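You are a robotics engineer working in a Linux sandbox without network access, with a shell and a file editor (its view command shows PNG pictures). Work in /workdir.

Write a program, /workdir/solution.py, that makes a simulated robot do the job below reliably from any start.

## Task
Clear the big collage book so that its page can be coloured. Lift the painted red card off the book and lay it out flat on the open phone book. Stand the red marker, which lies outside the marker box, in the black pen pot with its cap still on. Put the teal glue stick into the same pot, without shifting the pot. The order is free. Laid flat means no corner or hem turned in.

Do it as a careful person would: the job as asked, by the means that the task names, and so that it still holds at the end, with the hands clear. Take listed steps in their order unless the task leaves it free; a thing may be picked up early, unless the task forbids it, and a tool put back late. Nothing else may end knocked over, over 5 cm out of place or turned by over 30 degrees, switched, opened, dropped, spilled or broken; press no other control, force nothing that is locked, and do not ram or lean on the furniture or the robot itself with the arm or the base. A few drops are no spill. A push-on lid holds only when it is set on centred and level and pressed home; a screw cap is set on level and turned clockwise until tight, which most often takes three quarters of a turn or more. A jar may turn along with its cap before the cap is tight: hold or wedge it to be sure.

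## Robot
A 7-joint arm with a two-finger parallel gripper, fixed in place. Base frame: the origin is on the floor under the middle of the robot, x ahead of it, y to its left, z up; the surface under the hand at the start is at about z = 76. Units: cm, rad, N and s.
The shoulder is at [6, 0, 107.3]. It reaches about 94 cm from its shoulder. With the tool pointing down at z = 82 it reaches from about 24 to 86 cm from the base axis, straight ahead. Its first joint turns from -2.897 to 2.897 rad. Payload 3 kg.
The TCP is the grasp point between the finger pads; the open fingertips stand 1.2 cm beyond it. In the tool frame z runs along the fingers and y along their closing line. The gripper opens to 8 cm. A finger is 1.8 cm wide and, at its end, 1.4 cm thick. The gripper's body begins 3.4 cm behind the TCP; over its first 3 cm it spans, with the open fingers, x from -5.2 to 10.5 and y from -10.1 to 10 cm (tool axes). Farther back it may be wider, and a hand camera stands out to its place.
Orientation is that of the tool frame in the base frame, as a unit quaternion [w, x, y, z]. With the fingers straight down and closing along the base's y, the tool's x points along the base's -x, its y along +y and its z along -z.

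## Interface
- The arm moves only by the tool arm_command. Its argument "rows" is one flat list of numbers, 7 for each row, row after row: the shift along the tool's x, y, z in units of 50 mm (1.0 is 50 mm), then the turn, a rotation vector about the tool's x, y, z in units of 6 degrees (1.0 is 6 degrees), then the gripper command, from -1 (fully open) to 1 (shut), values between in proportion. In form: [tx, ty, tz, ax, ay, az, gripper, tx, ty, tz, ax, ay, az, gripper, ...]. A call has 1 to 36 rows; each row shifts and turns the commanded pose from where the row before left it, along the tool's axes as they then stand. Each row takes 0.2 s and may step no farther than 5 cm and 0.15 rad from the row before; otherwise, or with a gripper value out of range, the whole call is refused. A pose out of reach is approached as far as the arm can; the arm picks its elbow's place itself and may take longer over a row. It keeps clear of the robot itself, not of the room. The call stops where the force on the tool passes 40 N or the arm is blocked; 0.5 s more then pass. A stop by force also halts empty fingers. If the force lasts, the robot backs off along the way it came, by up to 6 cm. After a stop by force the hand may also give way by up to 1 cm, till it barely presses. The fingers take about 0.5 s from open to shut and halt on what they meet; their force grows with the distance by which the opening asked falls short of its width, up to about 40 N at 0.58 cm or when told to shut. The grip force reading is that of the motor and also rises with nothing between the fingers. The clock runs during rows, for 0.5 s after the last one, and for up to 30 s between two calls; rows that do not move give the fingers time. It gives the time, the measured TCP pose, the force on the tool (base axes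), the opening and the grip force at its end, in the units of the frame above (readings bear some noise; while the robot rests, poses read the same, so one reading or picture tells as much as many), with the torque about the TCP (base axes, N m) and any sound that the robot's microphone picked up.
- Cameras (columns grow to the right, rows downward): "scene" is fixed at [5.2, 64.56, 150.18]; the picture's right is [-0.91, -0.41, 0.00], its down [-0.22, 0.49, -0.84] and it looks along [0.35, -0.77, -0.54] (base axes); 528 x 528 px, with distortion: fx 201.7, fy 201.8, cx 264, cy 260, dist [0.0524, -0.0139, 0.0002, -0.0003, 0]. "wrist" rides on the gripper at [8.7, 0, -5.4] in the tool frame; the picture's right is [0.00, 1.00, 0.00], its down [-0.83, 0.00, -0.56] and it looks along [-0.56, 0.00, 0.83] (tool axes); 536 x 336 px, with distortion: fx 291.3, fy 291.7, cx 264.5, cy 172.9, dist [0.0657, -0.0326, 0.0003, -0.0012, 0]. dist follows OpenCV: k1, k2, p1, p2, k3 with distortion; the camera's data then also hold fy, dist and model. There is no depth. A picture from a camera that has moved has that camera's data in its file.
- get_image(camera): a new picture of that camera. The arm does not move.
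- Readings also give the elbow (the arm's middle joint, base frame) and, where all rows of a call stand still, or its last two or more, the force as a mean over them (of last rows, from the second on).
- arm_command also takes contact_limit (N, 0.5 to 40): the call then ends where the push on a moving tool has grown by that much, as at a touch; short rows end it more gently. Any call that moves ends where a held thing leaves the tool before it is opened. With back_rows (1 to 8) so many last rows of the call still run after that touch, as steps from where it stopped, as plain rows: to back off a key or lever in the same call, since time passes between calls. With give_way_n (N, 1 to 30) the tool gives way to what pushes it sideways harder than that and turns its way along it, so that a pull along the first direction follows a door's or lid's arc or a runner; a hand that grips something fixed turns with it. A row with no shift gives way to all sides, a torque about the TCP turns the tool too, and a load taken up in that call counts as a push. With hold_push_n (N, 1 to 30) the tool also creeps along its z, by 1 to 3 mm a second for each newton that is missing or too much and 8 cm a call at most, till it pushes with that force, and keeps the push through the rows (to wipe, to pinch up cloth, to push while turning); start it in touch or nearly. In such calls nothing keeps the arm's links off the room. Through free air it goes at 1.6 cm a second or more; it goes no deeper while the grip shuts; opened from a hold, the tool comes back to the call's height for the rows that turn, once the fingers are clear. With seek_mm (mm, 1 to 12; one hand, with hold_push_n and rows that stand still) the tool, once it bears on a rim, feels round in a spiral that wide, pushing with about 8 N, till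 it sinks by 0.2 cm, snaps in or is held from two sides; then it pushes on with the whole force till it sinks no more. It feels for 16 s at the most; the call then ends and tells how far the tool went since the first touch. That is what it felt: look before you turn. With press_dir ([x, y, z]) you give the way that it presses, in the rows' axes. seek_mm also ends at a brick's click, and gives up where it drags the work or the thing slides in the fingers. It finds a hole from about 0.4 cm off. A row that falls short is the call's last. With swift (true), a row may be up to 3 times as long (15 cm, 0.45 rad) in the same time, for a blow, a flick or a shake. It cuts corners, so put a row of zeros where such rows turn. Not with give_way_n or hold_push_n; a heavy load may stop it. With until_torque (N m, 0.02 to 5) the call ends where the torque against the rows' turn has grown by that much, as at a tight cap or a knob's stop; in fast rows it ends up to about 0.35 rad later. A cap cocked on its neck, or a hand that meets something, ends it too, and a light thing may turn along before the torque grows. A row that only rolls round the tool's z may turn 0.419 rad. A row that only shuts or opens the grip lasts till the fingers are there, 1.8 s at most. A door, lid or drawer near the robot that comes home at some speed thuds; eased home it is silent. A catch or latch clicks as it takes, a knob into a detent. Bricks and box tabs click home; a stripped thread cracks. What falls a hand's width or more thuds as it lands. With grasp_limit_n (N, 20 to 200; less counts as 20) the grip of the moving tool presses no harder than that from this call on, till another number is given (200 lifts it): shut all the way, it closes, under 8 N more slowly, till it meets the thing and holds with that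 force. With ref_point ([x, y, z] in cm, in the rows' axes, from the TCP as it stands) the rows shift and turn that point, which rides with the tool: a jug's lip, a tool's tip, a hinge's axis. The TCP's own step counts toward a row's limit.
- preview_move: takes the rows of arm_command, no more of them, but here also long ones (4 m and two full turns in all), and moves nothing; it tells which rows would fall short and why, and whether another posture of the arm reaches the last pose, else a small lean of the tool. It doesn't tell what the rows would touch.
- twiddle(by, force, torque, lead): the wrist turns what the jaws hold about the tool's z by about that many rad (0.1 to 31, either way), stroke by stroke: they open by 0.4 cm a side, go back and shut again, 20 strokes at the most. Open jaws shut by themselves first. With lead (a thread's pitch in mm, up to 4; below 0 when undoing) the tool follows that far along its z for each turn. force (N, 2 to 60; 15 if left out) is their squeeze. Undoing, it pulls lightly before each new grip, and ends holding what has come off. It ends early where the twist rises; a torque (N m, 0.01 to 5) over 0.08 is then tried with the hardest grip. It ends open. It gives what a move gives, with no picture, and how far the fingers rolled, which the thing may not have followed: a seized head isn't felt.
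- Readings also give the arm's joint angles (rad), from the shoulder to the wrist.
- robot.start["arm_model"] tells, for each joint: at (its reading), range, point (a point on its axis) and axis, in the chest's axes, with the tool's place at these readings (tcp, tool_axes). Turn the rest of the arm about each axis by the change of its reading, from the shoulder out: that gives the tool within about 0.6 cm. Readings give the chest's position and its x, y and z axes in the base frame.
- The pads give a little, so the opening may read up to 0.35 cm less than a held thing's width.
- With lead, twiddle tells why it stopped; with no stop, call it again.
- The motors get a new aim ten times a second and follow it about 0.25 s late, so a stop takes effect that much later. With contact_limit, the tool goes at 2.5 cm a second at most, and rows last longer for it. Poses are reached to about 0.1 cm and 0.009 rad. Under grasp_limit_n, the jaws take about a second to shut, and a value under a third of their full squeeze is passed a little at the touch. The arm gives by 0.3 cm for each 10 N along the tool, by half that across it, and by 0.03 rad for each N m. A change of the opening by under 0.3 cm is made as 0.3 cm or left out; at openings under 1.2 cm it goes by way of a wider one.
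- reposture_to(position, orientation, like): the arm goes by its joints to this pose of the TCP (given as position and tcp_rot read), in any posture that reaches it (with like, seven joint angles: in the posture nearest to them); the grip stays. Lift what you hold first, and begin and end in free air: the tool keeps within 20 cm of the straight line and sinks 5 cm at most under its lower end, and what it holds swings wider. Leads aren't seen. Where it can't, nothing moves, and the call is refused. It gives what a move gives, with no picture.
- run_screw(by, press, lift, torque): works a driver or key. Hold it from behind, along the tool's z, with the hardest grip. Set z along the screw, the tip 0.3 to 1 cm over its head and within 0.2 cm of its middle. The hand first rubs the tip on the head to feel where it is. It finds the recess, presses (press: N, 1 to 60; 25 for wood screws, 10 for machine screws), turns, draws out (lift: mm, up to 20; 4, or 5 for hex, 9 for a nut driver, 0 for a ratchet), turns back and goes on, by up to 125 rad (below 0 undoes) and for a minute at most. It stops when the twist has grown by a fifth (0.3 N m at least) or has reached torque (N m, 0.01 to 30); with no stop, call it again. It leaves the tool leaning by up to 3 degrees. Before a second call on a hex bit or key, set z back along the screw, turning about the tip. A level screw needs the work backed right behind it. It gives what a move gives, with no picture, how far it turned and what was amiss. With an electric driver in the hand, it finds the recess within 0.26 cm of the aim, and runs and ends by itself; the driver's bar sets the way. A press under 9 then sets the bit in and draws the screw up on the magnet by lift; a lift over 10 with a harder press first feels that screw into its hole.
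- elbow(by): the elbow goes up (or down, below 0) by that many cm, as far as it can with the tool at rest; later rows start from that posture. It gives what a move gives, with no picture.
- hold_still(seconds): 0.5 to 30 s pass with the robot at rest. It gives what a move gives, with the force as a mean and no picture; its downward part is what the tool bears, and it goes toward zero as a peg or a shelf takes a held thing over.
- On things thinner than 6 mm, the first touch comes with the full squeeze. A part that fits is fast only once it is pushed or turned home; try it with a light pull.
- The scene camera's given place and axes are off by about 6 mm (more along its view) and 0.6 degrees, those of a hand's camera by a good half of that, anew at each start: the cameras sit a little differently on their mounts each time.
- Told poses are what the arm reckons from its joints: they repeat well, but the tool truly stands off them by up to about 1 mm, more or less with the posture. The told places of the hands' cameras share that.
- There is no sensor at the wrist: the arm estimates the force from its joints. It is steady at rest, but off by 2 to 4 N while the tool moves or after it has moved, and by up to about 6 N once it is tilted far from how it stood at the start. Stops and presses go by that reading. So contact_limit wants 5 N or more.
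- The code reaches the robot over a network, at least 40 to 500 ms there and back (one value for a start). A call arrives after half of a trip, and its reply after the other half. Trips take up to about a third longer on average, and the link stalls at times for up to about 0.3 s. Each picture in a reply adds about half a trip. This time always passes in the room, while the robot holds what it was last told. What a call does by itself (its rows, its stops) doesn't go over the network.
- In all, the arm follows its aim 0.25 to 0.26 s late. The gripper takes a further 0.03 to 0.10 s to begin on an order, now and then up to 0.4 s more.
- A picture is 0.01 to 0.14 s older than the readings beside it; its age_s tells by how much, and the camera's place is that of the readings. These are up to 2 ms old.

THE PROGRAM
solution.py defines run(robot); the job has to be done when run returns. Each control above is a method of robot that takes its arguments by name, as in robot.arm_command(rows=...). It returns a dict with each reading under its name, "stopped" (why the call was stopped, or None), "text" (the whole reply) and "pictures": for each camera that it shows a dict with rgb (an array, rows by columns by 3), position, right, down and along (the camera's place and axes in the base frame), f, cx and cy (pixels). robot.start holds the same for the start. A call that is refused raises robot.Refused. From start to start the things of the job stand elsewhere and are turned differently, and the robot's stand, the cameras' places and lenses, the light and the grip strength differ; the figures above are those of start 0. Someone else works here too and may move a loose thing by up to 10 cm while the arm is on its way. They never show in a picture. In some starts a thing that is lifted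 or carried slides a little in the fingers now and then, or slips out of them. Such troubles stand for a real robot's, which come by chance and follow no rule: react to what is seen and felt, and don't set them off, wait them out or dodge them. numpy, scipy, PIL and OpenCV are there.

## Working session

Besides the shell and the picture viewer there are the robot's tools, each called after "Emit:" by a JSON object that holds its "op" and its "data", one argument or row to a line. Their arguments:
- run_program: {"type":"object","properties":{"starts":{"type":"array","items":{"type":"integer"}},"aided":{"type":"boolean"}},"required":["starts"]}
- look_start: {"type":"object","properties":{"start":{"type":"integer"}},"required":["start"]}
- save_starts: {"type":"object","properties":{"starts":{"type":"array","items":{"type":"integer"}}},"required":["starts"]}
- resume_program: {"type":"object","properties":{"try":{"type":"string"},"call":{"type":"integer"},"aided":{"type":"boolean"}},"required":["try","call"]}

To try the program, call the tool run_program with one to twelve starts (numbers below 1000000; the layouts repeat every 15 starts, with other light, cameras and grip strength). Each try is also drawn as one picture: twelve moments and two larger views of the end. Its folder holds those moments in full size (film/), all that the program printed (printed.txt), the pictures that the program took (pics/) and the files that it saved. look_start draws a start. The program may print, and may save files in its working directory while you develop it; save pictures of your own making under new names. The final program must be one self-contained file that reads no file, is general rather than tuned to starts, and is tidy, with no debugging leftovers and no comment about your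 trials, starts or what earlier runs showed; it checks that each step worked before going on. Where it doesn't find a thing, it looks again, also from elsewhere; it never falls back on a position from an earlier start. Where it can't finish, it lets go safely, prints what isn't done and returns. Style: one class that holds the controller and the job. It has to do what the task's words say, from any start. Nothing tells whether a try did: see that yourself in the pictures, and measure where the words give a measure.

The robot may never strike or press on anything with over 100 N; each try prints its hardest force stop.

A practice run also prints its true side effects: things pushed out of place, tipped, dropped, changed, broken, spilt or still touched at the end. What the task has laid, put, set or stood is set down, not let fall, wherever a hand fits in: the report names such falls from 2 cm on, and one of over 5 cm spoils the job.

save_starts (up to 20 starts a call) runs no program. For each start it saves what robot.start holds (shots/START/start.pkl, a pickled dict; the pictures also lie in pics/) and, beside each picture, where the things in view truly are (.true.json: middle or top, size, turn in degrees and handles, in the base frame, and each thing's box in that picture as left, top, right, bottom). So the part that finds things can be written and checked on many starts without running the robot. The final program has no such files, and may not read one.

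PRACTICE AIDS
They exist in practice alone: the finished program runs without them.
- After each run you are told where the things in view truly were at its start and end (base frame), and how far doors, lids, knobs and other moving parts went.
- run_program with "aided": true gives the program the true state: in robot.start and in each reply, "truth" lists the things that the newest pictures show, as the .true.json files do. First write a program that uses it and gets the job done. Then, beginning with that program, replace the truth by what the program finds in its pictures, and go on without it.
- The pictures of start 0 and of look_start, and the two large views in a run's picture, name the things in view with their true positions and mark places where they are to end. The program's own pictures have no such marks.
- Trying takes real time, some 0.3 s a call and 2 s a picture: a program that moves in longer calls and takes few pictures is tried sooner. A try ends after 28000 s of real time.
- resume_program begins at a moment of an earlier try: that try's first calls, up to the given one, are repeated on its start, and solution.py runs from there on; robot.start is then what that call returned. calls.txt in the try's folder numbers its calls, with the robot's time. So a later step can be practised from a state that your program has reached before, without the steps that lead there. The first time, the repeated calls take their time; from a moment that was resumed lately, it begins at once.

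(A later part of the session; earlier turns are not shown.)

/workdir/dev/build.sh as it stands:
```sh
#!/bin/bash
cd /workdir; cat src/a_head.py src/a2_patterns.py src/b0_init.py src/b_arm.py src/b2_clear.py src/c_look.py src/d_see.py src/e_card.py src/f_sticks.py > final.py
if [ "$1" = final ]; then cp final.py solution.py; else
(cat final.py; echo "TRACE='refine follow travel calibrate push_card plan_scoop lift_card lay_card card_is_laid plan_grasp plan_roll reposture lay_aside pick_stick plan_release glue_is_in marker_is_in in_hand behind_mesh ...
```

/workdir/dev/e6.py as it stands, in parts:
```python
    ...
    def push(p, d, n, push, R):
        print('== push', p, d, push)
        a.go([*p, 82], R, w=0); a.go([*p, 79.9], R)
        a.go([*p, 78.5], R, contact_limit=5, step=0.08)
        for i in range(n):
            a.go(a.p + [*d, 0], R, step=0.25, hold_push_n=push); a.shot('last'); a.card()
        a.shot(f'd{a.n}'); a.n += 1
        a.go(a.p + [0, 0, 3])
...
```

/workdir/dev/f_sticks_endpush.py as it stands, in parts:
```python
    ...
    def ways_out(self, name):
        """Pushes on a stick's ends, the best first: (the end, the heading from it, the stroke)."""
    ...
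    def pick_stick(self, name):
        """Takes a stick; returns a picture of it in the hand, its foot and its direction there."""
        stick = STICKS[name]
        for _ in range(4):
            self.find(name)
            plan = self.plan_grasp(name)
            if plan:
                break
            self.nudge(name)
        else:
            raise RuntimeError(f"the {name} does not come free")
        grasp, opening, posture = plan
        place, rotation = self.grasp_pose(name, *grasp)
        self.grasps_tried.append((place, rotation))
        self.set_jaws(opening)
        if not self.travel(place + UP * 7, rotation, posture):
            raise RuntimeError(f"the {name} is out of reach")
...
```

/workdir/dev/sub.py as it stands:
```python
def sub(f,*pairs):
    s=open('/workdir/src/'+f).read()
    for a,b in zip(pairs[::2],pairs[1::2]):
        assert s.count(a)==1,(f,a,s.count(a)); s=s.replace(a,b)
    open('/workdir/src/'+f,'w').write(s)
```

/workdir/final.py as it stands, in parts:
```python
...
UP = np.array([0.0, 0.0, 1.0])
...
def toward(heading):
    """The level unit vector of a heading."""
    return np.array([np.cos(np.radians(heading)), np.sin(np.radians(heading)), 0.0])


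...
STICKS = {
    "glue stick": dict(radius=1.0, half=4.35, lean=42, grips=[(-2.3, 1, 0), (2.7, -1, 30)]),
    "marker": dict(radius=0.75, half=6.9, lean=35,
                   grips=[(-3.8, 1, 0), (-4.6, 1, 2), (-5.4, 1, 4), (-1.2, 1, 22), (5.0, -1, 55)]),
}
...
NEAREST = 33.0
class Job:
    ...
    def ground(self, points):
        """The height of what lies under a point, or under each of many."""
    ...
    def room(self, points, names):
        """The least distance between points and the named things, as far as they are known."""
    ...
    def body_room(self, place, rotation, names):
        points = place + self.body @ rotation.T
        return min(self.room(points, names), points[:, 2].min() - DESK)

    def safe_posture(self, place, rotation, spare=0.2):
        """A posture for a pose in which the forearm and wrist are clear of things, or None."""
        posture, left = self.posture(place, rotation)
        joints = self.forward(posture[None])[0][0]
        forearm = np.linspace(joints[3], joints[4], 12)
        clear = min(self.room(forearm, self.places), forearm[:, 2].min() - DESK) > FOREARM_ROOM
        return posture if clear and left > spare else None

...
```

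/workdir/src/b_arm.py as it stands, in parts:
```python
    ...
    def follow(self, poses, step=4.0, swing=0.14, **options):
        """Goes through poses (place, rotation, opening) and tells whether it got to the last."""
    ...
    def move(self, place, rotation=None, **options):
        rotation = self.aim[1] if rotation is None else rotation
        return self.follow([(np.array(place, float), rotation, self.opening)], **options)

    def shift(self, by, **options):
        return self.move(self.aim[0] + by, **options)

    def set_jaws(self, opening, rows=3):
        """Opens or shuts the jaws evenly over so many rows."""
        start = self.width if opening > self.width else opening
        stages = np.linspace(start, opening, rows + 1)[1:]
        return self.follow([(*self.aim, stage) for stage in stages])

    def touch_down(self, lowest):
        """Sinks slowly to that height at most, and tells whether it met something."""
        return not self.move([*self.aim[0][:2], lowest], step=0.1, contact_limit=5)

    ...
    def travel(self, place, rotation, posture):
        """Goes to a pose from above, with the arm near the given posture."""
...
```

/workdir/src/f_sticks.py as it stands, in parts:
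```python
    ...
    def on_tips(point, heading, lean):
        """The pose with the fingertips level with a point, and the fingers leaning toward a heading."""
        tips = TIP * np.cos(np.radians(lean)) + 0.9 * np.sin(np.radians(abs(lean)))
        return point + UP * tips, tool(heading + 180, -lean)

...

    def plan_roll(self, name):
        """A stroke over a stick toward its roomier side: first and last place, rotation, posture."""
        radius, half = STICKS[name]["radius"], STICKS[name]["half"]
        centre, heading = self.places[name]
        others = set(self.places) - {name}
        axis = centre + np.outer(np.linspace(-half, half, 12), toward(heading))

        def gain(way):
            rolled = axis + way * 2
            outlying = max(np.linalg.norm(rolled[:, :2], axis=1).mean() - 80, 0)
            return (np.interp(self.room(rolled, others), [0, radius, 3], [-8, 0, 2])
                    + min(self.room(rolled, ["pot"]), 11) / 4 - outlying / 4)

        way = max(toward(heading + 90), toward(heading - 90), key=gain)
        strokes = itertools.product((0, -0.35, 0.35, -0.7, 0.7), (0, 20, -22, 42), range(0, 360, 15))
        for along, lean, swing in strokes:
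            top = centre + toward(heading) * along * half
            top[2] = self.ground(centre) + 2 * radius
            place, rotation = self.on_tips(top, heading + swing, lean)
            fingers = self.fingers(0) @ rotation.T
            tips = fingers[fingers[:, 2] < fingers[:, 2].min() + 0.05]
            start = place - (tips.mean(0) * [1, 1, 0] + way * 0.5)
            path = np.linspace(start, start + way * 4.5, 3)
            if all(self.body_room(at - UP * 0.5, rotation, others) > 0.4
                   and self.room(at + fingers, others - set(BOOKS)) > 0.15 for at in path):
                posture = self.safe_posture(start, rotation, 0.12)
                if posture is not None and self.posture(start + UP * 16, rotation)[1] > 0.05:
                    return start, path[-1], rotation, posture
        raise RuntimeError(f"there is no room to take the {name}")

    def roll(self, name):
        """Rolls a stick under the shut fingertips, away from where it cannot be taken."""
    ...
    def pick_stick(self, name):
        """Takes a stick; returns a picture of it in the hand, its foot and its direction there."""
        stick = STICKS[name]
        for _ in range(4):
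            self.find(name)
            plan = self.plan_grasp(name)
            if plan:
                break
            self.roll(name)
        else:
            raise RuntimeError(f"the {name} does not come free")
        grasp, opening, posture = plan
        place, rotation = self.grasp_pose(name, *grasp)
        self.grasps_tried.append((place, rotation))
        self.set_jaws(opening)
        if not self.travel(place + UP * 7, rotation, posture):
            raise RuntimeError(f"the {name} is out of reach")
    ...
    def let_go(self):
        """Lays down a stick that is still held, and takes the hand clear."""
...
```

```bash
cd /workdir; cat src/c_look.py src/d_see.py src/e_card.py
```

```text
    # ---------------------------------------------------------------- the camera

    def look(self, target, distance, heading=None, aside=0.0):
        """A picture of a place, taken from above or, if that is far out, from nearer the robot."""
        bearing = heading_of(target)
        slant = np.clip(np.hypot(*target[:2]) + 0.6 * distance - 82, 0.0, 26.0) * 1.5
        ray = toward(bearing) * np.sin(np.radians(slant)) - UP * np.cos(np.radians(slant))
        lean = Rotation.from_rotvec(toward(bearing - 90) * np.radians(slant)).as_matrix()
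        wanted = bearing if heading is None else heading
        for way in (wanted, wanted - 180, bearing, bearing + 60, bearing - 60):
            rotation = lean @ tool(way, -SIGHT)
            place = target - ray * distance - rotation @ CAMERA + rotation[:, 1] * aside
            posture, spare = self.posture(place, rotation)
            if spare < 0.1:
                continue
            near = np.abs(posture - self.joints).max() < 1.2
            if not (near and self.aim[0][2] > DESK + 16 and self.move(place, rotation)):
                self.travel(place, rotation, posture)
            break
        return self.snap()

    @staticmethod
    def white_balance(rgb):
        """Gains that give the dark desk, which fills much of the first picture, its own colour."""
        pixels = cv2.blur(rgb, (7, 7)).reshape(-1, 3) + 1.0
        hues = pixels / pixels.mean(1, keepdims=True)
        hue = np.median(hues[pixels.mean(1) <= np.percentile(pixels.mean(1), 40)], 0)
        unlike = np.linalg.norm(hues - hue, axis=1)
        desk = np.median(pixels[unlike <= np.percentile(unlike, 25)], 0) - 1
        gains = DESK_COLOUR / np.maximum(desk, 1)
        return np.float32(np.clip(gains / gains[1], 0.8, 1.25) * np.clip(gains[1], 0.6, 1.6))

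    def snap(self):
        """A picture of the hand's camera, with how much each pixel is like each tint."""
        picture = dict(self.robot.get_image(camera="wrist")["pictures"]["wrist"])
        logs = np.log(cv2.GaussianBlur(picture["rgb"] * self.gains, (0, 0), 0.6) + 6)
        r, g, b = cv2.split(logs)
        light, warm, blue = (r + g + b) / 3, r - g, b - (r + g) / 2
        around = cv2.medianBlur(np.uint8(light * 40), 41) / np.float32(40)
        tints = {
            "red": ramp(warm + np.minimum(b - g, 0), 0.2, 0.5),
            "teal": ramp(warm, -0.25, -0.45) * ramp(b - g, -0.15, -0.05),
            "green": ramp(warm, -0.08, -0.17) * ramp(b - g, -0.05, -0.12) * ramp(b - g, -0.5, -0.4),
            "pale": (ramp(abs(warm - 0.06), 0.27, 0.15) * ramp(abs(blue + 0.1), 0.32, 0.18)
                     * ramp(light, 4.15, 4.5)),
            "dark": ramp(light, 4.5, 4.1) * ramp(warm, 0.6, 0.3),
            "black": ramp(around - light, 0.1, 0.35) * ramp(light, 4.4, 4.0) * ramp(warm, 0.4, 0.2)}
        tints["red or pale"] = np.minimum(tints["red"] + tints["pale"], 1)
        tints.update({"not " + name: 1 - tint for name, tint in list(tints.items())})
        rows, columns = np.indices(light.shape)
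        fingers = ((rows > picture["cy"] + 0.24 * picture["fy"])
                   & (abs(columns - picture["cx"]) > (self.width / 2 - 0.45) * picture["f"] / 9.3))
        picture["tints"] = {name: np.where(fingers, np.float32(np.nan), tint)
                            for name, tint in {**tints, "blue": blue}.items()}
        picture["logs"], picture["hand"] = logs, (self.position, self.rotation)
        picture["position"] = picture["position"] + self.camera_error @ [picture["right"], picture["down"]]
        return picture

    @staticmethod
    def pixels(picture, points):
        """The columns and rows at which points show in a picture."""
        axes = np.float32([picture["right"], picture["down"], picture["along"]])
        x, y, z = np.tensordot(axes, np.float32(points - picture["position"]), (1, -1))
        x, y = x / np.maximum(z, 1e-3), y / np.maximum(z, 1e-3)
        k1, k2, p1, p2, k3 = picture["dist"]
        rr = np.minimum(x * x + y * y, 2)
        bulge = 1 + rr * (k1 + rr * (k2 + rr * k3))
        column = picture["f"] * (x * bulge + 2 * p1 * x * y + p2 * (rr + 2 * x * x)) + picture["cx"]
        row = picture["fy"] * (y * bulge + 2 * p2 * x * y + p1 * (rr + 2 * y * y)) + picture["cy"]
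        return np.float32(column), np.float32(row)

    def top_view(self, picture, names, centre, heading, half, scale):
        """Tints on a level grid, NaN where unseen: rows run along the heading, columns to its left."""
        along, across = (np.arange(-count, count + 1)[:, None] * scale for count in half)
        grid = (centre + along * toward(heading))[:, None] + across * toward(heading + 90)
        columns, rows = self.pixels(picture, grid)
        return {name: cv2.remap(picture["tints"][name], columns, rows, cv2.INTER_LINEAR, borderValue=np.nan)
                for name in names}

    def match(self, picture, patches, centre, reach, scale, headings, unseen=0.3):
        """Where patches fit best within reach of a place: (fit from 0 to 1, place, heading)."""
        cells = np.round(np.array([patch[1:5] for patch in patches]) / scale).astype(int)
        steps = int(reach / scale)
        margin = np.abs(cells[:, :2]).max() + 1, np.abs(cells[:, 2:]).max() + 1
        weights = sum(patch[5] for patch in patches)
        best = (0.0, centre, 0.0)
        for heading in headings:
            view = self.top_view(picture, {patch[0] for patch in patches}, centre, heading,
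                                 np.add(margin, steps), scale)
            sums = {name: cv2.integral(np.nan_to_num(tint, nan=unseen)) for name, tint in view.items()}
            total = 0.0
            for (name, *_, weight), (u0, u1, v0, v1) in zip(patches, cells):
                a, b, c, d = (sums[name][margin[0] + u:, margin[1] + v:][:2 * steps + 1, :2 * steps + 1]
                              for u in (u0, u1) for v in (v0, v1))
                share = (a - b - c + d) / ((u1 - u0) * (v1 - v0))
                total = total + np.log(np.float32(0.05 + 0.95 * share)) * (weight / weights)
            u, v = np.array(np.unravel_index(total.argmax(), total.shape)) - steps - 0.5
            if np.exp(total.max()) > best[0]:
                place = centre + (toward(heading) * u + toward(heading + 90) * v) * scale
                best = float(np.exp(total.max())), place, float(heading)
        return best

    def match_pot(self, picture, centre, reach, scale):
        """The pot shows as a dark disc and a thin rim, both less blue than what lies round them."""
        steps, margin = int(reach / scale), int(5 / scale) + 1
        floor, rim = (self.top_view(picture, ("blue", "dark"), centre + UP * lift, 0,
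                                    (steps + margin,) * 2, scale)
                      for lift in (0, POT_HEIGHT - POT_FLOOR - 0.15))

        def ring(view, name, radius, way):
            u, v = margin + np.round(toward(way)[:2] * radius / scale).astype(int)
            return view[name][u:u + 2 * steps + 1, v:v + 2 * steps + 1]

        total, ways = 0.0, np.arange(0, 360, 7.5)
        for way in ways:
            edge = ring(floor, "blue", 4.5, way) - ring(floor, "blue", 3.4, way)
            beside = np.minimum(ring(rim, "blue", 3.3, way), ring(rim, "blue", 4.3, way))
            ridge = beside - ring(rim, "blue", 3.8, way)
            total += np.nan_to_num(np.tanh(edge / 0.1) * ring(floor, "dark", 3.2, way))
            total += np.nan_to_num(np.tanh(np.maximum(ridge, 0) / 0.1) * ring(rim, "dark", 3.8, way))
        total = cv2.GaussianBlur(total, (0, 0), 0.1 / scale)
        u, v = np.array(np.unravel_index(total.argmax(), total.shape)) - steps
        return float(total.max()) / (2 * len(ways)), centre + np.array([u, v, 0]) * scale, 0.0

    def spot(self, name, picture, centre, reach):
        """The best place for a thing within reach of a centre: (fit, place, heading)."""
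        if name == "pot":
            return self.match_pot(picture, self.match_pot(picture, centre, reach, 0.2)[1], 1.0, 0.05)
        patches = LOOKS[name]["patches"]
        scale, step = (0.3, 6) if name in STICKS else (0.4, 4)
        _, place, heading = self.match(picture, patches, centre, reach, scale, np.arange(0, 360, step))
        return self.refine(name, picture, place, heading)

    def refine(self, name, picture, place, heading, unseen=0.3):
        for reach, scale, turns in ((1.2, 0.1, np.arange(-6, 7, 1.5)), (0.3, 0.05, np.arange(-1, 1.1, 0.5))):
            fit, place, heading = self.match(picture, LOOKS[name]["patches"], place, reach, scale,
                                             heading + turns, unseen)
        return fit, place, heading

    def level(self, name, place):
        """The place at the height that the thing's patches would have there."""
        ground = DESK if name in (*BOOKS, "pot") else self.ground(place)
        return np.array([*place[:2], ground + LOOKS[name]["height"]])

    def survey(self, distance, bearing):
        """Looks over a part of the desk and notes where things seem to be."""
        middle = toward(bearing) * distance + UP * DESK
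        picture = self.look(middle, 48)
        for name, looks in LOOKS.items():
            fit, place, heading = self.spot(name, picture, middle + UP * looks["height"], 45)
            if fit > max(looks["hint"], self.glimpses.get(name, [0])[0]):
                self.glimpses[name] = fit, place, heading

    def inspect(self, name, place, heading):
        """Looks closely where a thing is thought to be; notes and tells whether it is there."""
        looks = LOOKS[name]
        for again in range(3):
            # The picture's long side goes along the thing's.
            way = {"card": heading + 90, "collage book": heading, "phone book": heading}.get(name)
            if way is not None:
                way = heading_of(place) + wrapped(2 * (way - heading_of(place))) / 2
            target = self.level(name, place)
            self.picture = self.look(target, looks["distance"], way, 10.0 * (self.opening == 0))
            fit, place, heading = self.spot(name, self.picture, target, 14)
            centred = np.linalg.norm(self.level(name, place) - target) < 3
            if centred and fit > looks["least"]:
                self.places[name] = self.level(name, place), heading
                return True
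            if fit < looks["hint"] or centred and again:
                break
        self.places.pop(name, None)
        return False

    def find(self, name):
        """The place and heading of a thing, looked at afresh and sought if need be."""
        if name in self.places and self.inspect(name, *self.places[name]):
            return self.places[name]
        for view in [None, *SURVEY]:
            if view:
                self.survey(*view)
            if name in self.glimpses and self.inspect(name, *self.glimpses.pop(name)[1:]):
                return self.places[name]
        raise RuntimeError(f"the {name} is nowhere to be seen")

    def confirm(self, name):
        """A last look from where the hand is; tells whether the thing is still in its place."""
        fit, place, heading = self.refine(name, self.snap(), *self.places[name], unseen=0.85)
        if fit < LOOKS[name]["least"] or np.linalg.norm(place - self.places[name][0]) > 1.4:
            return False
        if name in STICKS:
            self.places[name] = place, heading
        return True

    def calibrate(self):
        """Finds how far the camera sits off its told place, by seeing the pot from two sides."""
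        pot, _ = self.find("pot")
        first = self.picture
        second = self.look(pot, LOOKS["pot"]["distance"], heading_of(pot) + 90)
        fit, again, _ = self.spot("pot", second, pot, 3)
        frames = [np.array([picture["right"][:2], picture["down"][:2]]).T for picture in (first, second)]
        error = np.linalg.lstsq(frames[0] - frames[1], (again - pot)[:2], rcond=0.3)[0]
        if fit > LOOKS["pot"]["least"] and np.linalg.norm(error) < 0.9:
            self.camera_error += error
            self.places["pot"] = pot + [*frames[0] @ error, 0], 0.0

    # ---------------------------------------------------------------- the card

    def card_edge(self, heading):
        """The card's edge that faces against a heading: its middle, the way in, the card's depth."""
        centre, card_heading = self.places["card"]
        quarters = round(wrapped(heading - card_heading) / 90)
        inward, depth = card_heading + 90 * quarters, CARD_SIZE[quarters % 2]
        return centre - toward(inward) * depth / 2, inward, depth

    def push_card(self, heading, distance, sideways=0.0):
        """Slides the card along a heading with both fingertips behind its edge, never on it."""
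        edge, inward, _ = self.card_edge(heading)
        start = edge - toward(inward) * 1.7 - toward(inward + 90) * sideways / 4.5
        start[2] = self.ground(start)
        outward = inward + 180 * round(wrapped(heading_of(start) - inward) / 180)
        for lean in range(0, 30, 4):
            rotation = tool(outward, lean)
            corner = rotation @ [0.9, 0, TIP]
            place = start - toward(outward) * 0.9 - corner
            posture = self.safe_posture(place, rotation, 0.25)
            if posture is not None:
                break
        self.set_jaws(OPEN)
        if posture is None or not self.travel(place + UP * 8, rotation, posture):
            raise RuntimeError("the card's edge is out of reach")
        if not self.confirm("card"):
            return
        self.move(place + UP * 0.6)
        if not self.touch_down(place[2] - 0.8):
            raise RuntimeError("the fingers found no page beside the card")
        pressing = dict(step=0.25, hold_push_n=3, press_dir=(rotation.T @ -UP).tolist())
        self.move(self.position + toward(inward) * 0.8, rotation, **pressing)
        start, strokes = self.position, int(distance / 3) + 1
        for share in np.arange(1, strokes + 1) / strokes:
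            goal = start + (toward(heading) * distance + toward(heading + 90) * sideways) * share
            rotation = tool(outward + wrapped(heading - inward) * share, lean)
            if not self.move([*goal[:2], self.position[2]], rotation, **pressing):
                break
        centre, card_heading = self.places["card"]
        self.places["card"] = centre + (self.position - start) * [1, 1, 0], card_heading
        self.shift(UP * 3 - toward(heading) * 0.4, step=1.0)
        self.rise()

    def overhang(self):
        """How far the middle of the card's near edge stands out over the collage book's."""
        edge, _, _ = self.card_edge(self.places["collage book"][1])
        return -self.local("collage book", edge)[0]

    @staticmethod
    def scoop_pose(contact, heading, roll, opening, flipped):
        """The pose in which the lower finger's pad, pointing along a heading, is at a place."""
        rotation = tool(heading - 90, 0, -roll)
        place = contact + rotation[:, 1] * opening / 2 - rotation[:, 2] * (TIP - 0.8)
        return place, rotation @ HALF_TURN if flipped else rotation, opening

    def plan_scoop(self):
        """A way to get a finger under the card's overhanging edge that keeps clear of the rest."""
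        edge, inward, depth = self.card_edge(self.places["collage book"][1])
        limit = CARD_SIZE.sum() / 2 - depth / 2 - 3
        choices = [(aside, skew, flipped) for aside in np.arange(-limit, limit + 0.1, 0.5)
                   for skew in (0, -7, 7, -14, 14) for flipped in (False, True)]
        for aside, skew, flipped in sorted(choices, key=lambda c: abs(c[0]) + 0.35 * abs(c[1])):
            contact = np.array([*(edge + toward(inward + 90) * aside)[:2], PAGE - 0.08])
            heading = inward + skew
            under = [self.scoop_pose(contact + toward(heading) * on, heading, 50.5, OPEN, flipped)
                     for on in (-1.3, 0.4)]
            hinge = contact + toward(heading) * 0.4 + toward(inward) * depth
            raised = [self.scoop_pose(hinge + (UP * np.sin(np.radians(tilt)) - toward(inward)
                                               * np.cos(np.radians(tilt))) * depth,
                                      heading, 50.5 + 1.5 * tilt, OPEN, flipped) for tilt in range(1, 11)]
            if all(self.room(place + self.body @ rotation.T, ("pot", *STICKS)) > 1.2
                   for place, rotation, _ in (*under, raised[-1])):
                posture = self.safe_posture(*under[0][:2])
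                if posture is not None:
                    return under, raised, posture, (aside, skew, flipped, heading, depth)
        raise RuntimeError("there is no room to get under the card")

    def holds_card(self):
        return 0.04 < self.width < 0.6

    def lift_card(self):
        """Takes the card by its overhanging edge; returns how it is held, or None."""
        under, raised, posture, hold = self.plan_scoop()
        place, rotation, _ = under[0]
        self.set_jaws(OPEN)
        if not self.travel(place + UP * 12, rotation, posture):
            raise RuntimeError("the card's edge is out of reach")
        if not self.confirm("card"):
            return None
        if not (self.move(place + UP * 1.5, contact_limit=8) and self.move(place, step=0.3)
                and self.follow(under[1:], step=0.3) and self.follow(raised)):
            self.shift(-toward(hold[3]) * 1.5, step=0.5)
            return None
        self.set_jaws(0)
        if self.holds_card():
            self.move([*self.aim[0][:2], DESK + 19], step=0.8)
        return hold if self.holds_card() else None

    def page_middle(self):
        """The middle of the phone book's open page, and the heading from its spine across it."""
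        centre, heading = self.places["phone book"]
        return np.array([*(centre + toward(heading) * SPINE_WIDTH / 2)[:2], PHONE_PAGE]), heading

    def lay_card(self, aside, skew, flipped, heading, depth):
        """Sets the card's far edge on the phone book, then lowers the near edge on one finger."""
        middle, across = self.page_middle()
        inward = across if depth == CARD_SIZE.min() else across + 90
        hinge = middle + toward(inward) * (depth / 2 - 0.5) + toward(inward + 90) * aside

        def near_edge(tilt):
            tilt = np.radians(tilt)
            return hinge + UP * 0.1 + (UP * np.sin(tilt) - toward(inward) * np.cos(tilt)) * depth

        start = self.aim[0] + self.aim[1][:, 2] * (TIP - 0.8)
        way = np.array([*near_edge(41)[:2], start[2]]) - start
        swing = wrapped(inward + skew - heading)
        carry = [self.scoop_pose(start + way * share, heading + swing * share, 65.5 - 5.5 * share, 0, flipped)
                 for share in np.linspace(0, 1, 25)[1:]]
        heading = inward + skew
        if not (self.follow(carry) and self.holds_card()):
            return
        self.follow([self.scoop_pose(near_edge(41) + UP * 0.3, heading, 60, 0, flipped)], step=0.6)
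        self.set_jaws(OPEN, rows=8)
        self.follow([self.scoop_pose(near_edge(tilt), heading, 40 + (tilt - 9.5) * 1.38, OPEN, flipped)
                     for tilt in np.linspace(24, 9.5, 12)])
        self.shift(-toward(heading) * 2.5, step=0.3)

    def card_is_laid(self):
        """Whether the card lies flat on the phone book's page, with all of its corners."""
        if "phone book" not in self.places:
            return False
        centre, heading = self.find("card")
        middle, across = self.page_middle()
        corners = centre + np.array([toward(heading) * u + toward(heading + 90) * v
                                     for u in (-CARD_SIZE[0] / 2, CARD_SIZE[0] / 2)
                                     for v in (-CARD_SIZE[1] / 2, CARD_SIZE[1] / 2)])
        return (np.abs(((corners - middle) @ turn("z", across))[:, :2]) < PHONE_PAGE_SIZE / 2 + 0.5).all()

    def find_books(self):
        book, _ = self.find("collage book")
        centre, heading = self.find("phone book")
        if toward(heading) @ (centre - book) < 0:
            self.places["phone book"] = centre, heading + 180

    def move_card(self):
        if not set(BOOKS) <= set(self.places):
            self.find_books()
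            self.find("card")
        if self.ground(self.places["card"][0]) < PAGE:
            raise RuntimeError("it lies where no finger gets under it")
        for _ in range(3):
            short = OVERHANG - self.overhang()
            if short < 0.7:
                break
            self.push_card(self.places["collage book"][1] + 180, short, short * 0.5)
            self.find("card")
        else:
            raise RuntimeError("the card does not slide")
        self.find("pot")
        hold = self.lift_card()
        if hold:
            self.lay_card(*hold)
            self.places["card"] = self.page_middle()[0], self.places["card"][1] + 90
```

```bash
cd /workdir; grep -n "def " dev/f_sticks_endpush.py; sed -n '/def ways_out/,/def holds_stick/p' dev/f_sticks_endpush.py; cat dev/drop_test.py; cat dev/plan_test.py; cat dev/e15.py; cat dev/wrap.py; cat dev/sub.py
```

```text
4:    def on_tips(point, heading, lean):
9:    def grasp_pose(self, name, along, down, lean, skew):
16:    def fitting_grasps(self, name, grasps):
41:    def plan_grasp(self, name):
57:    def ways_out(self, name):
75:    def plan_nudge(self, name):
95:    def nudge(self, name):
107:    def holds_stick(self, name):
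110:    def check_hold(self, name):
116:    def pick_stick(self, name):
159:    def front(name, foot, direction):
167:    def print_at(self, picture, points, blur, depth):
175:    def in_hand(self, name, picture, first, foot, direction):
196:    def behind_mesh(self, name, before, foot, direction):
204:    def ways_in(self, name, foot, direction):
225:    def plan_release(self, name, foot, direction, inside, tried):
250:    def enter_pot(self, name, taken, inside, tried):
271:    def pot_stick(self, name):
284:    def seen_in_pot(self, picture, tint, height, radius):
291:    def glue_in_pot(self):
301:    def side_views(self):
306:    def glue_is_in(self):
311:    def marker_is_in(self):
324:    def lay_aside(self, name, lean):
334:    def let_go(self):
344:    def attempt(self, step, is_done):
358:    def is_seen(self, check):
364:    def prepare(self):
372:    def work(self):
387:def run(robot):
    def ways_out(self, name):
        """Pushes on a stick's ends, the best first: (the end, the heading from it, the stroke)."""
        radius, half = STICKS[name]["radius"], STICKS[name]["half"]
        centre, heading = self.places[name]
        others = set(self.places) - {name}
        pushes = []
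        for inward, veer, length in itertools.product((heading, heading + 180), range(-40, 41, 20), (7, 3.5)):
            end = np.array([*(centre - toward(inward) * half)[:2], self.ground(centre)])
            stroke = toward(inward + veer) * length
            axis = np.linspace(end, end + toward(inward) * 2 * half, 12) + UP * radius
            rooms = [self.room(axis + stroke * share, others) for share in np.linspace(0, 1, 7)]
            if min(rooms) > min(rooms[0], radius) - 0.2:
                goal = centre + stroke
                gain = min(rooms[-1], 4) + min(self.room(axis + stroke, ["pot"]), 11) / 2 - abs(veer) / 40
                outlying = max(np.hypot(*goal[:2]) - 80, 0) + max(NEAREST - goal[0], 0)
                pushes.append((outlying - gain, end, inward, stroke))
        return [push[1:] for push in sorted(pushes, key=lambda push: push[0])]

    def plan_nudge(self, name):
        """The shut fingers' path for the best push that has room, their rotation, and a posture."""
        others = set(self.places) - {name}
        hands = [(swing, lean, aside) for swing in range(-180, 180, 30) for lean in (0, 20, -22, 40)
                 for aside in (0, -0.9, 0.9)]
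        hands.sort(key=lambda h: 40 * bool(h[0] % 90) + abs(h[0]) / 9 + abs(h[1]) / 4 + 20 * abs(h[2]))
        for end, inward, stroke in self.ways_out(name):
            for swing, lean, aside in hands:
                touch, rotation = self.on_tips(end + toward(inward + 90) * aside, inward + swing, lean)
                fingers = self.fingers(0) @ rotation.T
                low = fingers[:, 2] + touch[2] < end[2] + 2 * STICKS[name]["radius"]
                touch = touch + UP * 0.4 - toward(inward) * (fingers[low] @ toward(inward)).max()
                path = [touch - toward(inward), touch, touch + stroke]
                if all(self.body_room(place, rotation, others) > 0.4 and self.room(place + fingers, others) > 0.15
                       for place in (path[0], *np.linspace(*path[1:], 4))):
                    posture = self.safe_posture(path[0], rotation, 0.12)
                    if posture is not None and self.posture(path[-1], rotation)[1] > 0.05:
                        return path, rotation, posture
        raise RuntimeError(f"there is no room to take the {name}")

    def nudge(self, name):
        """Pushes a stick out of a place where it cannot be taken."""
        (start, *path), rotation, posture = self.plan_nudge(name)
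        self.set_jaws(0)
        if (self.travel(start + UP * 7, rotation, posture)
                and self.move(start + UP * 0.5, contact_limit=6)):
            self.touch_down(start[2] - 0.8)
            lift = UP * (self.position[2] + 0.45 - start[2])
            self.follow([(place + lift, rotation, 0) for place in (start, *path)], step=0.3, contact_limit=6)
            self.shift(UP * 3 + (start - path[0]) / 2, step=1.0)
        self.let_go()

    def holds_stick(self, name):
import sys,time; sys.path.insert(0,'/workdir/dev'); from plan_test import *
from multiprocessing import Pool
n='glue stick'
def sample(j,rng,kind):
    pot=j.places['pot'][0]; book,bh=j.places['collage book']
    for _ in range(1000):
        h=rng.uniform(0,360)
        if kind=='pot': c=pot+toward(rng.uniform(0,360))*rng.uniform(5,14)
        elif kind=='touch':
            b=rng.uniform(0,360); h=b+rng.choice([90,-90]); c=pot+toward(b)*5.1+toward(h)*rng.uniform(-3,3)
        elif kind=='book':
            u=rng.choice([-1.3,31.1]); h=bh+rng.choice([90,-90]); c=book+toward(bh)*u+toward(bh+90)*rng.uniform(-12,8)
        elif kind=='low': c=j.places[n][0]+np.array([*rng.normal(0,2,2),0]); h=63+rng.normal(0,12)
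        elif kind=='far': c=j.places[n][0]+np.array([*rng.normal(0,6,2),0])
        else: s=rng.uniform(); c=pot*s+j.places[n][0]*(1-s)+np.array([*rng.normal(0,6,2),0])
        c=np.array([*c[:2],0.]); c[2]=j.ground(c)+1.15
        ax=c+np.outer(np.linspace(-4,4,9),toward(h))
        if j.room(ax,set(j.places)-{n})>0.95 and c[0]>24 and np.linalg.norm((c-pot)[:2])>4.5: return c,h
def one(a):
    kind,i=a; rng=np.random.default_rng(i); k=i%15; j=scene(k); j.places['card']=j.places['phone book']
    c,h=sample(j,rng,kind); j.places[n]=c,h; out=''; t=time.time()
    for it in range(6):
        plan=j.plan_grasp(n)
        if plan:
            g=plan[0]; p,Rm=j.grasp_pose(n,*g); cc,hh=j.places[n]; d=toward(hh+g[3])*g[1]; cc=cc+toward(hh)*g[0]-toward(hh+g[3])*g[0]
            foot=Rm.T@(np.array([*cc[:2],j.ground(cc)+1])+d*4.35-p); d=Rm.T@d
            try: j.places.pop(n); j.plan_release(n,foot,d,None,[]); out+='G'
            except RuntimeError: out+='r'
            return kind,k,c,h,out,g,time.time()-t
        try: a,b,r,q=j.plan_roll(n)
        except RuntimeError: return kind,k,c,h,out+'X',None,time.time()-t
        out+='n'; cc=j.places[n][0]+(b-a)*2/4.5; cc[2]=j.ground(cc)+1.15; j.places[n]=cc,j.places[n][1]
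    return kind,k,c,h,out+'X',None,time.time()-t
if __name__=='__main__':
    from collections import Counter
    with Pool(2) as P:
        for kind in sys.argv[2:]:
            R=P.map(one,[(kind,i) for i in range(int(sys.argv[1]))],1)
            print(kind,Counter(r[4] for r in R),'tmax %.1f'%max(r[-1] for r in R),Counter((round(r[5][0],1),r[5][3]) for r in R if r[5]))
            for r in R:
                if r[4][-1]=='X': print('  ',r[1],r[2][:2],'r %.0f'%np.hypot(*r[2][:2]),'dpot',(r[2][:2]-POTS[r[1]]),round(r[3]),r[4],r[5])
import sys,pickle,time,numpy as np
sys.path.insert(0,'/workdir'); from final import *
np.set_printoptions(precision=2,suppress=True,linewidth=170)
class R: start=pickle.load(open('/workdir/shots/0/start.pkl','rb'))
POTS=[(32.3,12.5),(36.4,29.1),(27.3,40),(31.1,18.4),(28.1,29.7),(36.9,39.6),(35.4,17.7),(38.2,45.7),(41.1,17.2),(41.1,26.5),(35.3,18.2),(39.7,47.5),(45.8,15.8),(30.3,19.2),(39.7,27.4)]
def scene(k):
    j=Job(R); o=np.array([*{0:(5,-15),2:(0,-5),3:(0,-5),4:(0,10),12:(5,-5),14:(0,5)}.get(k,(0,0)),0])
    j.places={n:(np.array(p)+o,h) for n,(p,h) in {'card':([54.9,35,78.2],90),'collage book':([51.4,38.8,78.15],1),'phone book':([65.1,15.55,77],-90),'glue stick':([83.6,23.9,77.3],63),'marker':([42.3,55,76.9],180)}.items()}
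    j.places['pot']=np.array([*POTS[k],76.4]),0; return j
if __name__=='__main__':
  for k in map(int,sys.argv[2:]):
    j=scene(k); t=time.time(); s=f'{k} scoop {np.array(j.plan_scoop()[-1][:3])}'
    for n in STICKS:
        g,op,q=j.plan_grasp(n); p,Rm=j.grasp_pose(n,*g); c,h=j.places[n]; d=toward(h)*g[1]
        foot=Rm.T@(np.array([*c[:2],p[2]-1.5+STICKS[n]['radius']])+d*STICKS[n]['half']-p); d=Rm.T@d
        pv=turn('y',-float(sys.argv[1])); foot=pv@foot; d=pv@d; hd,P,Q,q2=j.plan_release(n,foot,d,[]); F=P+Q@foot-j.places['pot'][0]
        s+=f' | {g} {op} z {P[2]:.1f} foot {F} tilt {np.degrees(np.arccos(-(Q@d)[2])):.0f} head {heading_of(Q[:,2]):.0f}'
        j.places.pop(n); j.glue_in_pot=lambda F=F:np.linspace(j.places['pot'][0]+[*F[:2],.8],j.places['pot'][0]+[*F[:2],8],15)
    print(s.replace('np.float64',''),round(time.time()-t,1))
N='glue stick'
def get(j):
    for i in range(8):
        try:
            t=j.pick_stick(N)
            if any(j.ways_in(N,*t[1:])): j.check_hold(N); return t,i
            log('   short hold')
        except RuntimeError as e: pass
        j.let_go()
    return None,8
def put(j,t,c,h):
    lean=j.held[1]; reach=t[1]@t[2]-4.35
    c=np.array([*c[:2],0.]); c[2]=j.ground(c)
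    for hh in (h,h+180):
        p,r=j.on_tips(c-toward(hh)*reach,hh,lean); q=j.safe_posture(p,r,.12)
        if q is not None and j.body_room(p,r,j.places)>.3: break
    else: log('   CANNOT PUT'); j.let_go(); return False
    ok=j.travel(p+UP*8,r,q) and j.move(p+UP*1.5)
    if ok: j.move(p+UP*.2,step=.3,contact_limit=6)
    j.held=None; j.let_go(); j.glimpses.pop(N,None); return ok
def shove(j,way,dist):
    j.glimpses[N]=0,j.position,0
    c,h=j.find(N); c=np.array([*c[:2],j.ground(c)+.5]); best=None
    for hh,lean in ((way,0),(way+180,0),(way+90,0),(way,30)):
        p,r=j.on_tips(c-toward(way)*3.2,hh,lean); q=j.safe_posture(p,r,.12); d=0
        oth=set(j.places)-{N}
        while q is not None and d<dist+1.2 and j.body_room(p+toward(way)*d,r,oth)>.4: d+=.2
        if best is None or d>best[0]+.1: best=d,p,r,q
    d,p,r,q=best; log('   shove',d)
    if d==0: return
    fling=d<dist+1
    j.set_jaws(0); j.travel(p+UP*7,r,q); j.move(p,contact_limit=8); j.move(p+toward(way)*(d-1.5),step=.5,contact_limit=10); j.move(p+toward(way)*d,step=2 if fling else .3); j.shift(UP*3-toward(way)*.5); j.let_go()
def DEV(j):
    j.prepare(); j.attempt(j.move_card,j.card_is_laid); j.find('pot')
    pot=j.places['pot'][0]; book,bh=j.places['collage book']; rng=np.random.default_rng(int(pot[0]*10))
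    B=lambda u,v: book+toward(bh)*u+toward(bh+90)*v
    far=60 if pot[1]<30 else -70
    S={'page':(B(rng.uniform(8,22),-4),rng.uniform(0,360),None),'card':(j.places['card'][0]+[*rng.uniform(-4,4,2),0],rng.uniform(0,360),None),
       'edge':(B(-5,-4),bh+90,(bh,3.6)),
       'touch':(pot+toward(far+20)*16,far+110,(far+200,10.8)),'near':(pot+toward(far+30)*16,far+120,(far+210,7.5)),
       'corner':(B(34.5,-11),49,(190,1.5)),'page2':(B(rng.uniform(8,22),-7),rng.uniform(0,360),None)}
    t,i=get(j); S={k:S[k] for k in ('edge','touch','card','corner')}
    for k,(c,h,sh) in S.items():
        log('SCENE',k,c,h)
        if put(j,t,c,h) and sh: shove(j,*sh)
        j.places.pop(N,None); j.glimpses.pop(N,None); log('RECOVER',k)
        t,i=get(j); log('RESULT',k,'OK' if t else 'FAIL',i)
        if not t: return
    put(j,t,[40,-10],200); STICKS[N]['grips']=[(2.7,-1,0)]
    log('RESULT pot',j.attempt(lambda:j.pot_stick(N),j.glue_is_in),j.attempt(lambda:j.pot_stick('marker'),j.marker_is_in))


# ---- development wrapper
import pickle, traceback
np.set_printoptions(precision=2, suppress=True, linewidth=200)
def log(*a):
    with open('log.txt', 'a') as f: print(*a, file=f)
class Link:
    def __init__(s, r): s.r = r; s.start = r.start; s.Refused = r.Refused; s.t = 0; s.calls = 0; s.n = 0; s.T = {}; s.seen(r.start)
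    def seen(s, o):
        for t in o.get('truth') or []:
            n = t['name']; c = t.get('centre')
            if n in ('red marker', 'teal glue stick', 'pen pot', 'painted red card', 'old phone book', 'big glue book', 'green cutting mat') and n in s.T and np.linalg.norm(np.subtract(c, s.T[n]['centre'])) > 0.15:
                j = s.job; log('      TRUE', n, c, t.get('yaw', ''), t.get('tilt', ''), t.get('own_corners', ''), 'in tool', j.rotation.T @ (c - j.position) if j.opening == 0 else '')
            s.T[n] = t
    def __getattr__(s, k):
        def f(**a):
            s.calls += 1; o = getattr(s.r, k)(**a); s.t = o.get('time_s', s.t)
            if o.get('stopped'): log('   stop', s.calls, k, o['position'], o['force'], o['stopped'][:70])
            if 'sound' in o or 'heard' in o.get('text', ''): log('   SOUND', s.calls, o.get('sound'))
            if k == 'get_image':
                s.seen(o); j = s.job; pickle.dump((o['pictures'][a['camera']], j.position, j.rotation, dict(s.T), j.width), open(f'p{s.n:02d}.pkl', 'wb')); s.n += 1
            return o
        return f
def brief(x):
    if isinstance(x, (tuple, list)): return '(' + ' '.join(brief(v) for v in x[:8]) + ')'
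    if isinstance(x, np.ndarray): return str(x) if x.ndim == 1 else 'M'
    if isinstance(x, dict): return 'pic'
    return f'{x:.2f}' if isinstance(x, float) else str(x)[:40]
def traced(name):
    fn = getattr(Job, name)
    def g(self, *a, **k):
        try: r = fn(self, *a, **k)
        except Exception as e: log(f'{self.robot.t:.0f}s c{self.robot.calls}', name, brief(a), 'RAISED', repr(e)); raise
        if name == 'refine' and not k and self.surveying: return r
        if name in ('follow', 'travel', 'reposture') and r: return r
        extra = self.camera_error if name == 'calibrate' else (self.position, self.width) if name in ('follow', 'travel', 'lift_card', 'pick_stick') else ''
        log(f'{self.robot.t:.0f}s c{self.robot.calls} p{self.robot.n - 1}', name, '' if name == 'follow' else brief(a), '->', brief(r[-1] if name == 'plan_scoop' else r), brief(extra)); return r
    setattr(Job, name, g)
Job.surveying = False
_survey, _spot = Job.survey, Job.spot
def survey(self, *a):
    self.surveying = True; _survey(self, *a); self.surveying = False; log(f'{self.robot.t:.0f}s p{self.robot.n - 1} survey', a, {k: round(v[0], 2) for k, v in self.glimpses.items()})
def spot(self, name, *a):
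    was = self.surveying; self.surveying = True; r = _spot(self, name, *a); self.surveying = was
    if not was: log(f'{self.robot.t:.0f}s c{self.robot.calls} p{self.robot.n - 1} spot', name, brief(r))
    return r
Job.survey, Job.spot = survey, spot
for _n in TRACE:
    if hasattr(Job, _n): traced(_n)
def run(robot):
    link = Link(robot); job = Job(link); link.job = job
    DEV(job)
def sub(f,*pairs):
    s=open('/workdir/src/'+f).read()
    for a,b in zip(pairs[::2],pairs[1::2]):
        assert s.count(a)==1,(f,a,s.count(a)); s=s.replace(a,b)
    open('/workdir/src/'+f,'w').write(s)
```

```bash
cd /workdir; cp src/f_sticks.py dev/f_sticks_roll.py; python3 - <<'E'
exec(open('dev/sub.py').read())
s=open('src/f_sticks.py').read()
a=s.index('    def plan_roll'); b=s.index('    def holds_stick')
new='''    def ways_out(self, name):
        """Pushes on a stick's ends, the best first: (the end, the heading from it, the stroke)."""
        radius, half = STICKS[name]["radius"], STICKS[name]["half"]
        centre, heading = self.places[name]
        others = set(self.places) - {name}
        pushes = []
        for inward, veer, length in itertools.product((heading, heading + 180), (0, -12, 12, -25, 25), (8, 4)):
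            end = np.array([*(centre - toward(inward) * half)[:2], self.ground(centre)])
            stroke = toward(inward + veer) * length
            axis = np.linspace(end, end + toward(inward) * 2 * half, 12) + UP * radius
            rooms = [self.room(axis + stroke * share, others) for share in np.linspace(0, 1, 7)]
            if min(rooms) > min(rooms[0], radius) - 0.2:
                goal = centre + stroke
                gain = min(rooms[-1], 4) + min(self.room(axis + stroke, ["pot"]), 11) / 2 - abs(veer) / 25
                outlying = max(np.hypot(*goal[:2]) - 80, 0) + max(NEAREST - goal[0], 0)
                pushes.append((outlying - gain, end, inward, stroke))
        return [push[1:] for push in sorted(pushes, key=lambda push: push[0])]

    def plan_nudge(self, name):
        """The shut fingers' path for the best push that has room, their rotation, and a posture."""
        others = set(self.places) - {name}
        hands = sorted(itertools.product(range(-180, 180, 30), (0, 20, -22, 40), (0, -0.9, 0.9)),
                       key=lambda hand: 40 * bool(hand[0] % 90) + np.abs(hand) @ [0.11, 0.25, 20])
        for end, inward, stroke in self.ways_out(name):
            for swing, lean, aside in hands:
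                touch, rotation = self.on_tips(end + toward(inward + 90) * aside, inward + swing, lean)
                fingers = self.fingers(0) @ rotation.T
                low = fingers[:, 2] + touch[2] < end[2] + 2 * STICKS[name]["radius"]
                touch = touch + UP * 0.4 - toward(inward) * (fingers[low] @ toward(inward)).max()
                path = [touch - toward(inward), touch, touch + stroke]
                if all(self.body_room(place, rotation, others) > 0.4
                       and self.room(place + fingers, others) > 0.15
                       for place in (path[0], *np.linspace(*path[1:], 4))):
                    posture = self.safe_posture(path[0], rotation, 0.12)
                    if posture is not None and self.posture(path[-1], rotation)[1] > 0.05:
                        return path, rotation, posture
        raise RuntimeError(f"there is no room to take the {name}")

    def nudge(self, name):
        """Pushes a stick out of a place where it cannot be taken."""
        (start, *path), rotation, posture = self.plan_nudge(name)
        self.set_jaws(0)
        if self.travel(start + UP * 7, rotation, posture) and self.move(start + UP * 0.5, contact_limit=6):
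            self.touch_down(start[2] - 0.8)
            lift = UP * (self.position[2] + 0.45 - start[2])
            self.follow([(place + lift, rotation, 0) for place in (start, *path)], step=0.3, contact_limit=6)
            self.shift(UP * 3 + (start - path[0]) / 2, step=1.0)
        self.let_go()

'''
open('src/f_sticks.py','w').write((s[:a]+new+s[b:]).replace('self.roll(name)','self.nudge(name)'))
E
sed -i 's/plan_roll/plan_nudge/' dev/build.sh
python3 - <<'E'
s=open('/workdir/dev/drop_test.py').read()
s=s.replace("a,b,r,q=j.plan_roll(n)","path,r,q=j.plan_nudge(n)").replace("(b-a)*2/4.5","(path[2]-path[1])")
open('/workdir/dev/drop_test.py','w').write(s)
E
dev/build.sh; time python3 dev/drop_test.py 30 pot touch 2>&1 | cut -c1-260
```

```text
pot Counter({'G': 24, 'nG': 5, 'r': 1}) tmax 4.9 Counter({(2.7, 0): 14, (-2.3, 0): 11, (np.float64(-3.0), 0): 3, (np.float64(0.0), -20): 1, (np.float64(-1.5), 0): 1})
touch Counter({'nG': 21, 'X': 5, 'nnG': 1, 'nX': 1, 'nnnnX': 1, 'nr': 1}) tmax 107.0 Counter({(2.7, 0): 12, (-2.3, 0): 8, (np.float64(-3.0), 0): 1, (np.float64(3.0), 0): 1, (np.float64(-3.0), 40): 1})
   7 [43.27 43.95] r 62 dpot [ 5.07 -1.75] 233 X None
   8 [46.32 18.52] r 50 dpot [5.22 1.32] 445 X None
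   12 [49.99 12.31] r 51 dpot [ 4.19 -3.49] 431 nX None
   0 [31.85  6.73] r 33 dpot [-0.45 -5.77] 384 X None
   3 [32.51 12.9 ] r 35 dpot [ 1.41 -5.5 ] 168 nnnnX None
   7 [40.67 50.26] r 65 dpot [2.47 4.56] -18 X None
   11 [38.93 52.7 ] r 66 dpot [-0.77  5.2 ] 174 X None
real	2m25.003s
user	3m20.137s
sys	0m0.499s
```

```bash
cd /workdir; ls runs | tail -20; ls runs/030* | head -30; cat dev/sm.py; cat dev/pm.py
```

```text
024_start82
024_start83
025_start74
025_start79
025_start83
026_start74
026_start78
026_start83
027_start74
027_start77
027_start79
027_start83
028_start68
028_start73
028_start77
029_start73
030_start64
030_start67
030_start77
031_start77
runs/030_start64:
calls.txt
film
film.png
log.txt
p00.pkl
p01.pkl
p02.pkl
p03.pkl
p04.pkl
p05.pkl
p06.pkl
p07.pkl
p08.pkl
p09.pkl
p10.pkl
p100.pkl
p101.pkl
p102.pkl
p103.pkl
p104.pkl
p105.pkl
p106.pkl
p107.pkl
p108.pkl
p109.pkl
p11.pkl
p110.pkl
p111.pkl
p112.pkl
import sys,re,glob,numpy as np
for d in sys.argv[1:]:
    L=open(d+'/log.txt').read().splitlines()
    n=lambda k:sum(k in l for l in L)
    fits={}
    for l in L:
        m=re.search(r'spot ([a-z ]+) \(([\d.]+)',l)
        if m: fits.setdefault(m[1][:4],[]).append(float(m[2]))
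    hand=[]
    for l in L:
        m=re.search(r'pick_stick .*-> \(pic \[(.*?)\]',l)
        if m: f0=np.array(m[1].split(),float); hand.append([])
        m=re.search(r'in_hand .*-> \(\[(.*?)\]',l)
        if m: hand[-1].append(round(float(np.linalg.norm(np.array(m[1].split(),float)-f0)),1))
    print(d[5:],'surv',n(' survey'),'push',n('push_card'),'lift',n('lift_card'),'pick',n('pick_stick'),'enter',n('enter_pot'),'stop',n('   stop'),'snd',n('SOUND'),'raise',n('RAISED'),'slide',hand,open(d+'/printed.txt').read().strip())
import sys,pickle,cv2,numpy as np
cols=int(sys.argv[1]); sc=float(sys.argv[2]); ims=[]
for f in sys.argv[3:]:
    a=pickle.load(open(f,'rb'))[0]['rgb'][:,:,::-1]; a=cv2.resize(a,None,fx=sc,fy=sc,interpolation=cv2.INTER_AREA)
    cv2.putText(a,'/'.join(f.split('/')[-2:])[4:-4],(4,14),0,0.45,(0,255,255),1); ims.append(a)
while len(ims)%cols: ims.append(ims[0]*0)
cv2.imwrite('/workdir/dev/m.png',np.vstack([np.hstack(ims[i:i+cols]) for i in range(0,len(ims),cols)]))
```

```bash
cd /workdir; grep -n "spot glue\|SCENE\|RESULT\|RECOVER\|refine (glue" runs/030_start*/log.txt runs/028_start*/log.txt | cut -c6-170 | grep -A7 "RECOVER card" | head -70; ls dev
```

```text
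030_start64/log.txt:148:RECOVER card
030_start64/log.txt:151:836s c350 p47 spot glue stick (0.64 [61.49 22.39 78.15] 245.00)
030_start64/log.txt:152:838s c352 p48 spot glue stick (0.65 [61.53 22.39 78.15] 245.50)
030_start64/log.txt:154:850s c356 p50 spot glue stick (0.64 [61.51 22.39 78.15] 245.00)
030_start64/log.txt:155:852s c358 p51 spot glue stick (0.65 [61.69 22.55 78.15] 241.50)
030_start64/log.txt:158:873s c364 p54 spot glue stick (0.62 [61.49 22.34 78.15] 245.00)
030_start64/log.txt:159:874s c366 p55 spot glue stick (0.65 [61.51 22.41 78.15] 245.00)
030_start64/log.txt:162:893s c372 p58 spot glue stick (0.61 [61.53 22.38 78.15] 245.50)
--
030_start77/log.txt:109:RECOVER card
030_start77/log.txt:112:543s c263 p42 spot glue stick (0.72 [66.42 12.33 78.15] 167.00)
030_start77/log.txt:114:549s c268 p43 refine (glue stick pic [66.42 12.33 78.15] 167.00) -> (0.72 [66.88 12.21 78.15] 168.00) 
030_start77/log.txt:118:RESULT card OK 0
030_start77/log.txt:119:SCENE corner [86.07 22.8  78.15] 49
030_start77/log.txt:121:582s c287 p45 spot glue stick (0.74 [86.92 23.29 77.15] 50.00)
030_start77/log.txt:122:583s c289 p46 spot glue stick (0.77 [86.93 23.18 77.15] 49.50)
030_start77/log.txt:124:RECOVER corner
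--
028_start68/log.txt:44:RECOVER card
028_start68/log.txt:47:222s c117 p23 spot glue stick (0.76 [69.36 16.05 78.15] 324.00)
028_start68/log.txt:49:230s c122 p24 refine (glue stick pic [69.36 16.05 78.15] 324.00) -> (0.77 [69.35 16.16 78.15] 322.00) 
028_start68/log.txt:53:RESULT card OK 0
028_start68/log.txt:54:SCENE edge [46.46 35.54 78.15] 90.5
028_start68/log.txt:56:259s c140 p26 spot glue stick (0.77 [46.41 35.42 77.15] 270.00)
028_start68/log.txt:58:RECOVER edge
028_start68/log.txt:61:294s c155 p28 spot glue stick (0.68 [50.68 35.44 77.15] 270.50)
--
028_start73/log.txt:45:RECOVER card
028_start73/log.txt:48:250s c118 p23 spot glue stick (0.84 [68.02 11.89 78.15] 291.50)
028_start73/log.txt:50:258s c123 p24 refine (glue stick pic [68.02 11.89 78.15] 291.50) -> (0.84 [67.89 11.87 78.15] 291.00) 
028_start73/log.txt:54:RESULT card OK 0
028_start73/log.txt:55:SCENE edge [46.48 35.6  78.15] 91.0
028_start73/log.txt:57:294s c142 p26 spot glue stick (0.75 [46.38 35.9  77.15] 91.50)
028_start73/log.txt:59:RECOVER edge
028_start73/log.txt:62:332s c157 p28 spot glue stick (0.73 [50.35 35.83 77.15] 92.50)
--
028_start77/log.txt:47:RECOVER card
028_start77/log.txt:50:216s c114 p23 spot glue stick (0.73 [66.42 16.74 78.15] 18.00)
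028_start77/log.txt:52:224s c119 p24 refine (glue stick pic [66.42 16.74 78.15] 18.00) -> (0.73 [66.03 16.54 78.15] 17.50) 
028_start77/log.txt:56:RESULT card OK 0
028_start77/log.txt:57:SCENE edge [46.4  42.45 78.15] 90.5
028_start77/log.txt:59:258s c138 p26 spot glue stick (0.74 [46.26 42.76 77.15] 88.00)
028_start77/log.txt:61:RECOVER edge
028_start77/log.txt:64:292s c153 p28 spot glue stick (0.72 [49.8  42.6  77.15] 92.50)
build.sh
collect.py
drop_test.py
e1.py
e10.py
e11.py
e12.py
e13.py
e14.py
e15.py
e16.py
e2.py
e3.py
e4.py
e5.py
e6.py
e7.py
e8.py
e9.py
f_sticks_endpush.py
f_sticks_roll.py
fo.py
hv.py
in_hand_outline.py
kin.py
lg.sh
lg2.sh
lib.py
m.png
mk.sh
mont.py
o1.txt
o2.txt
o28.txt
o50.txt
o75.txt
off.py
plan_test.py
pm.py
pt.py
s.png
show.sh
sm.py
src_023
src_024
sub.py
t1.py
t10.py
t11.py
t12.py
t2.py
t3.py
t4.py
t5.py
t6.py
t7.py
t8.py
t9.py
tab.py
vis.py
w.png
wrap.py
```

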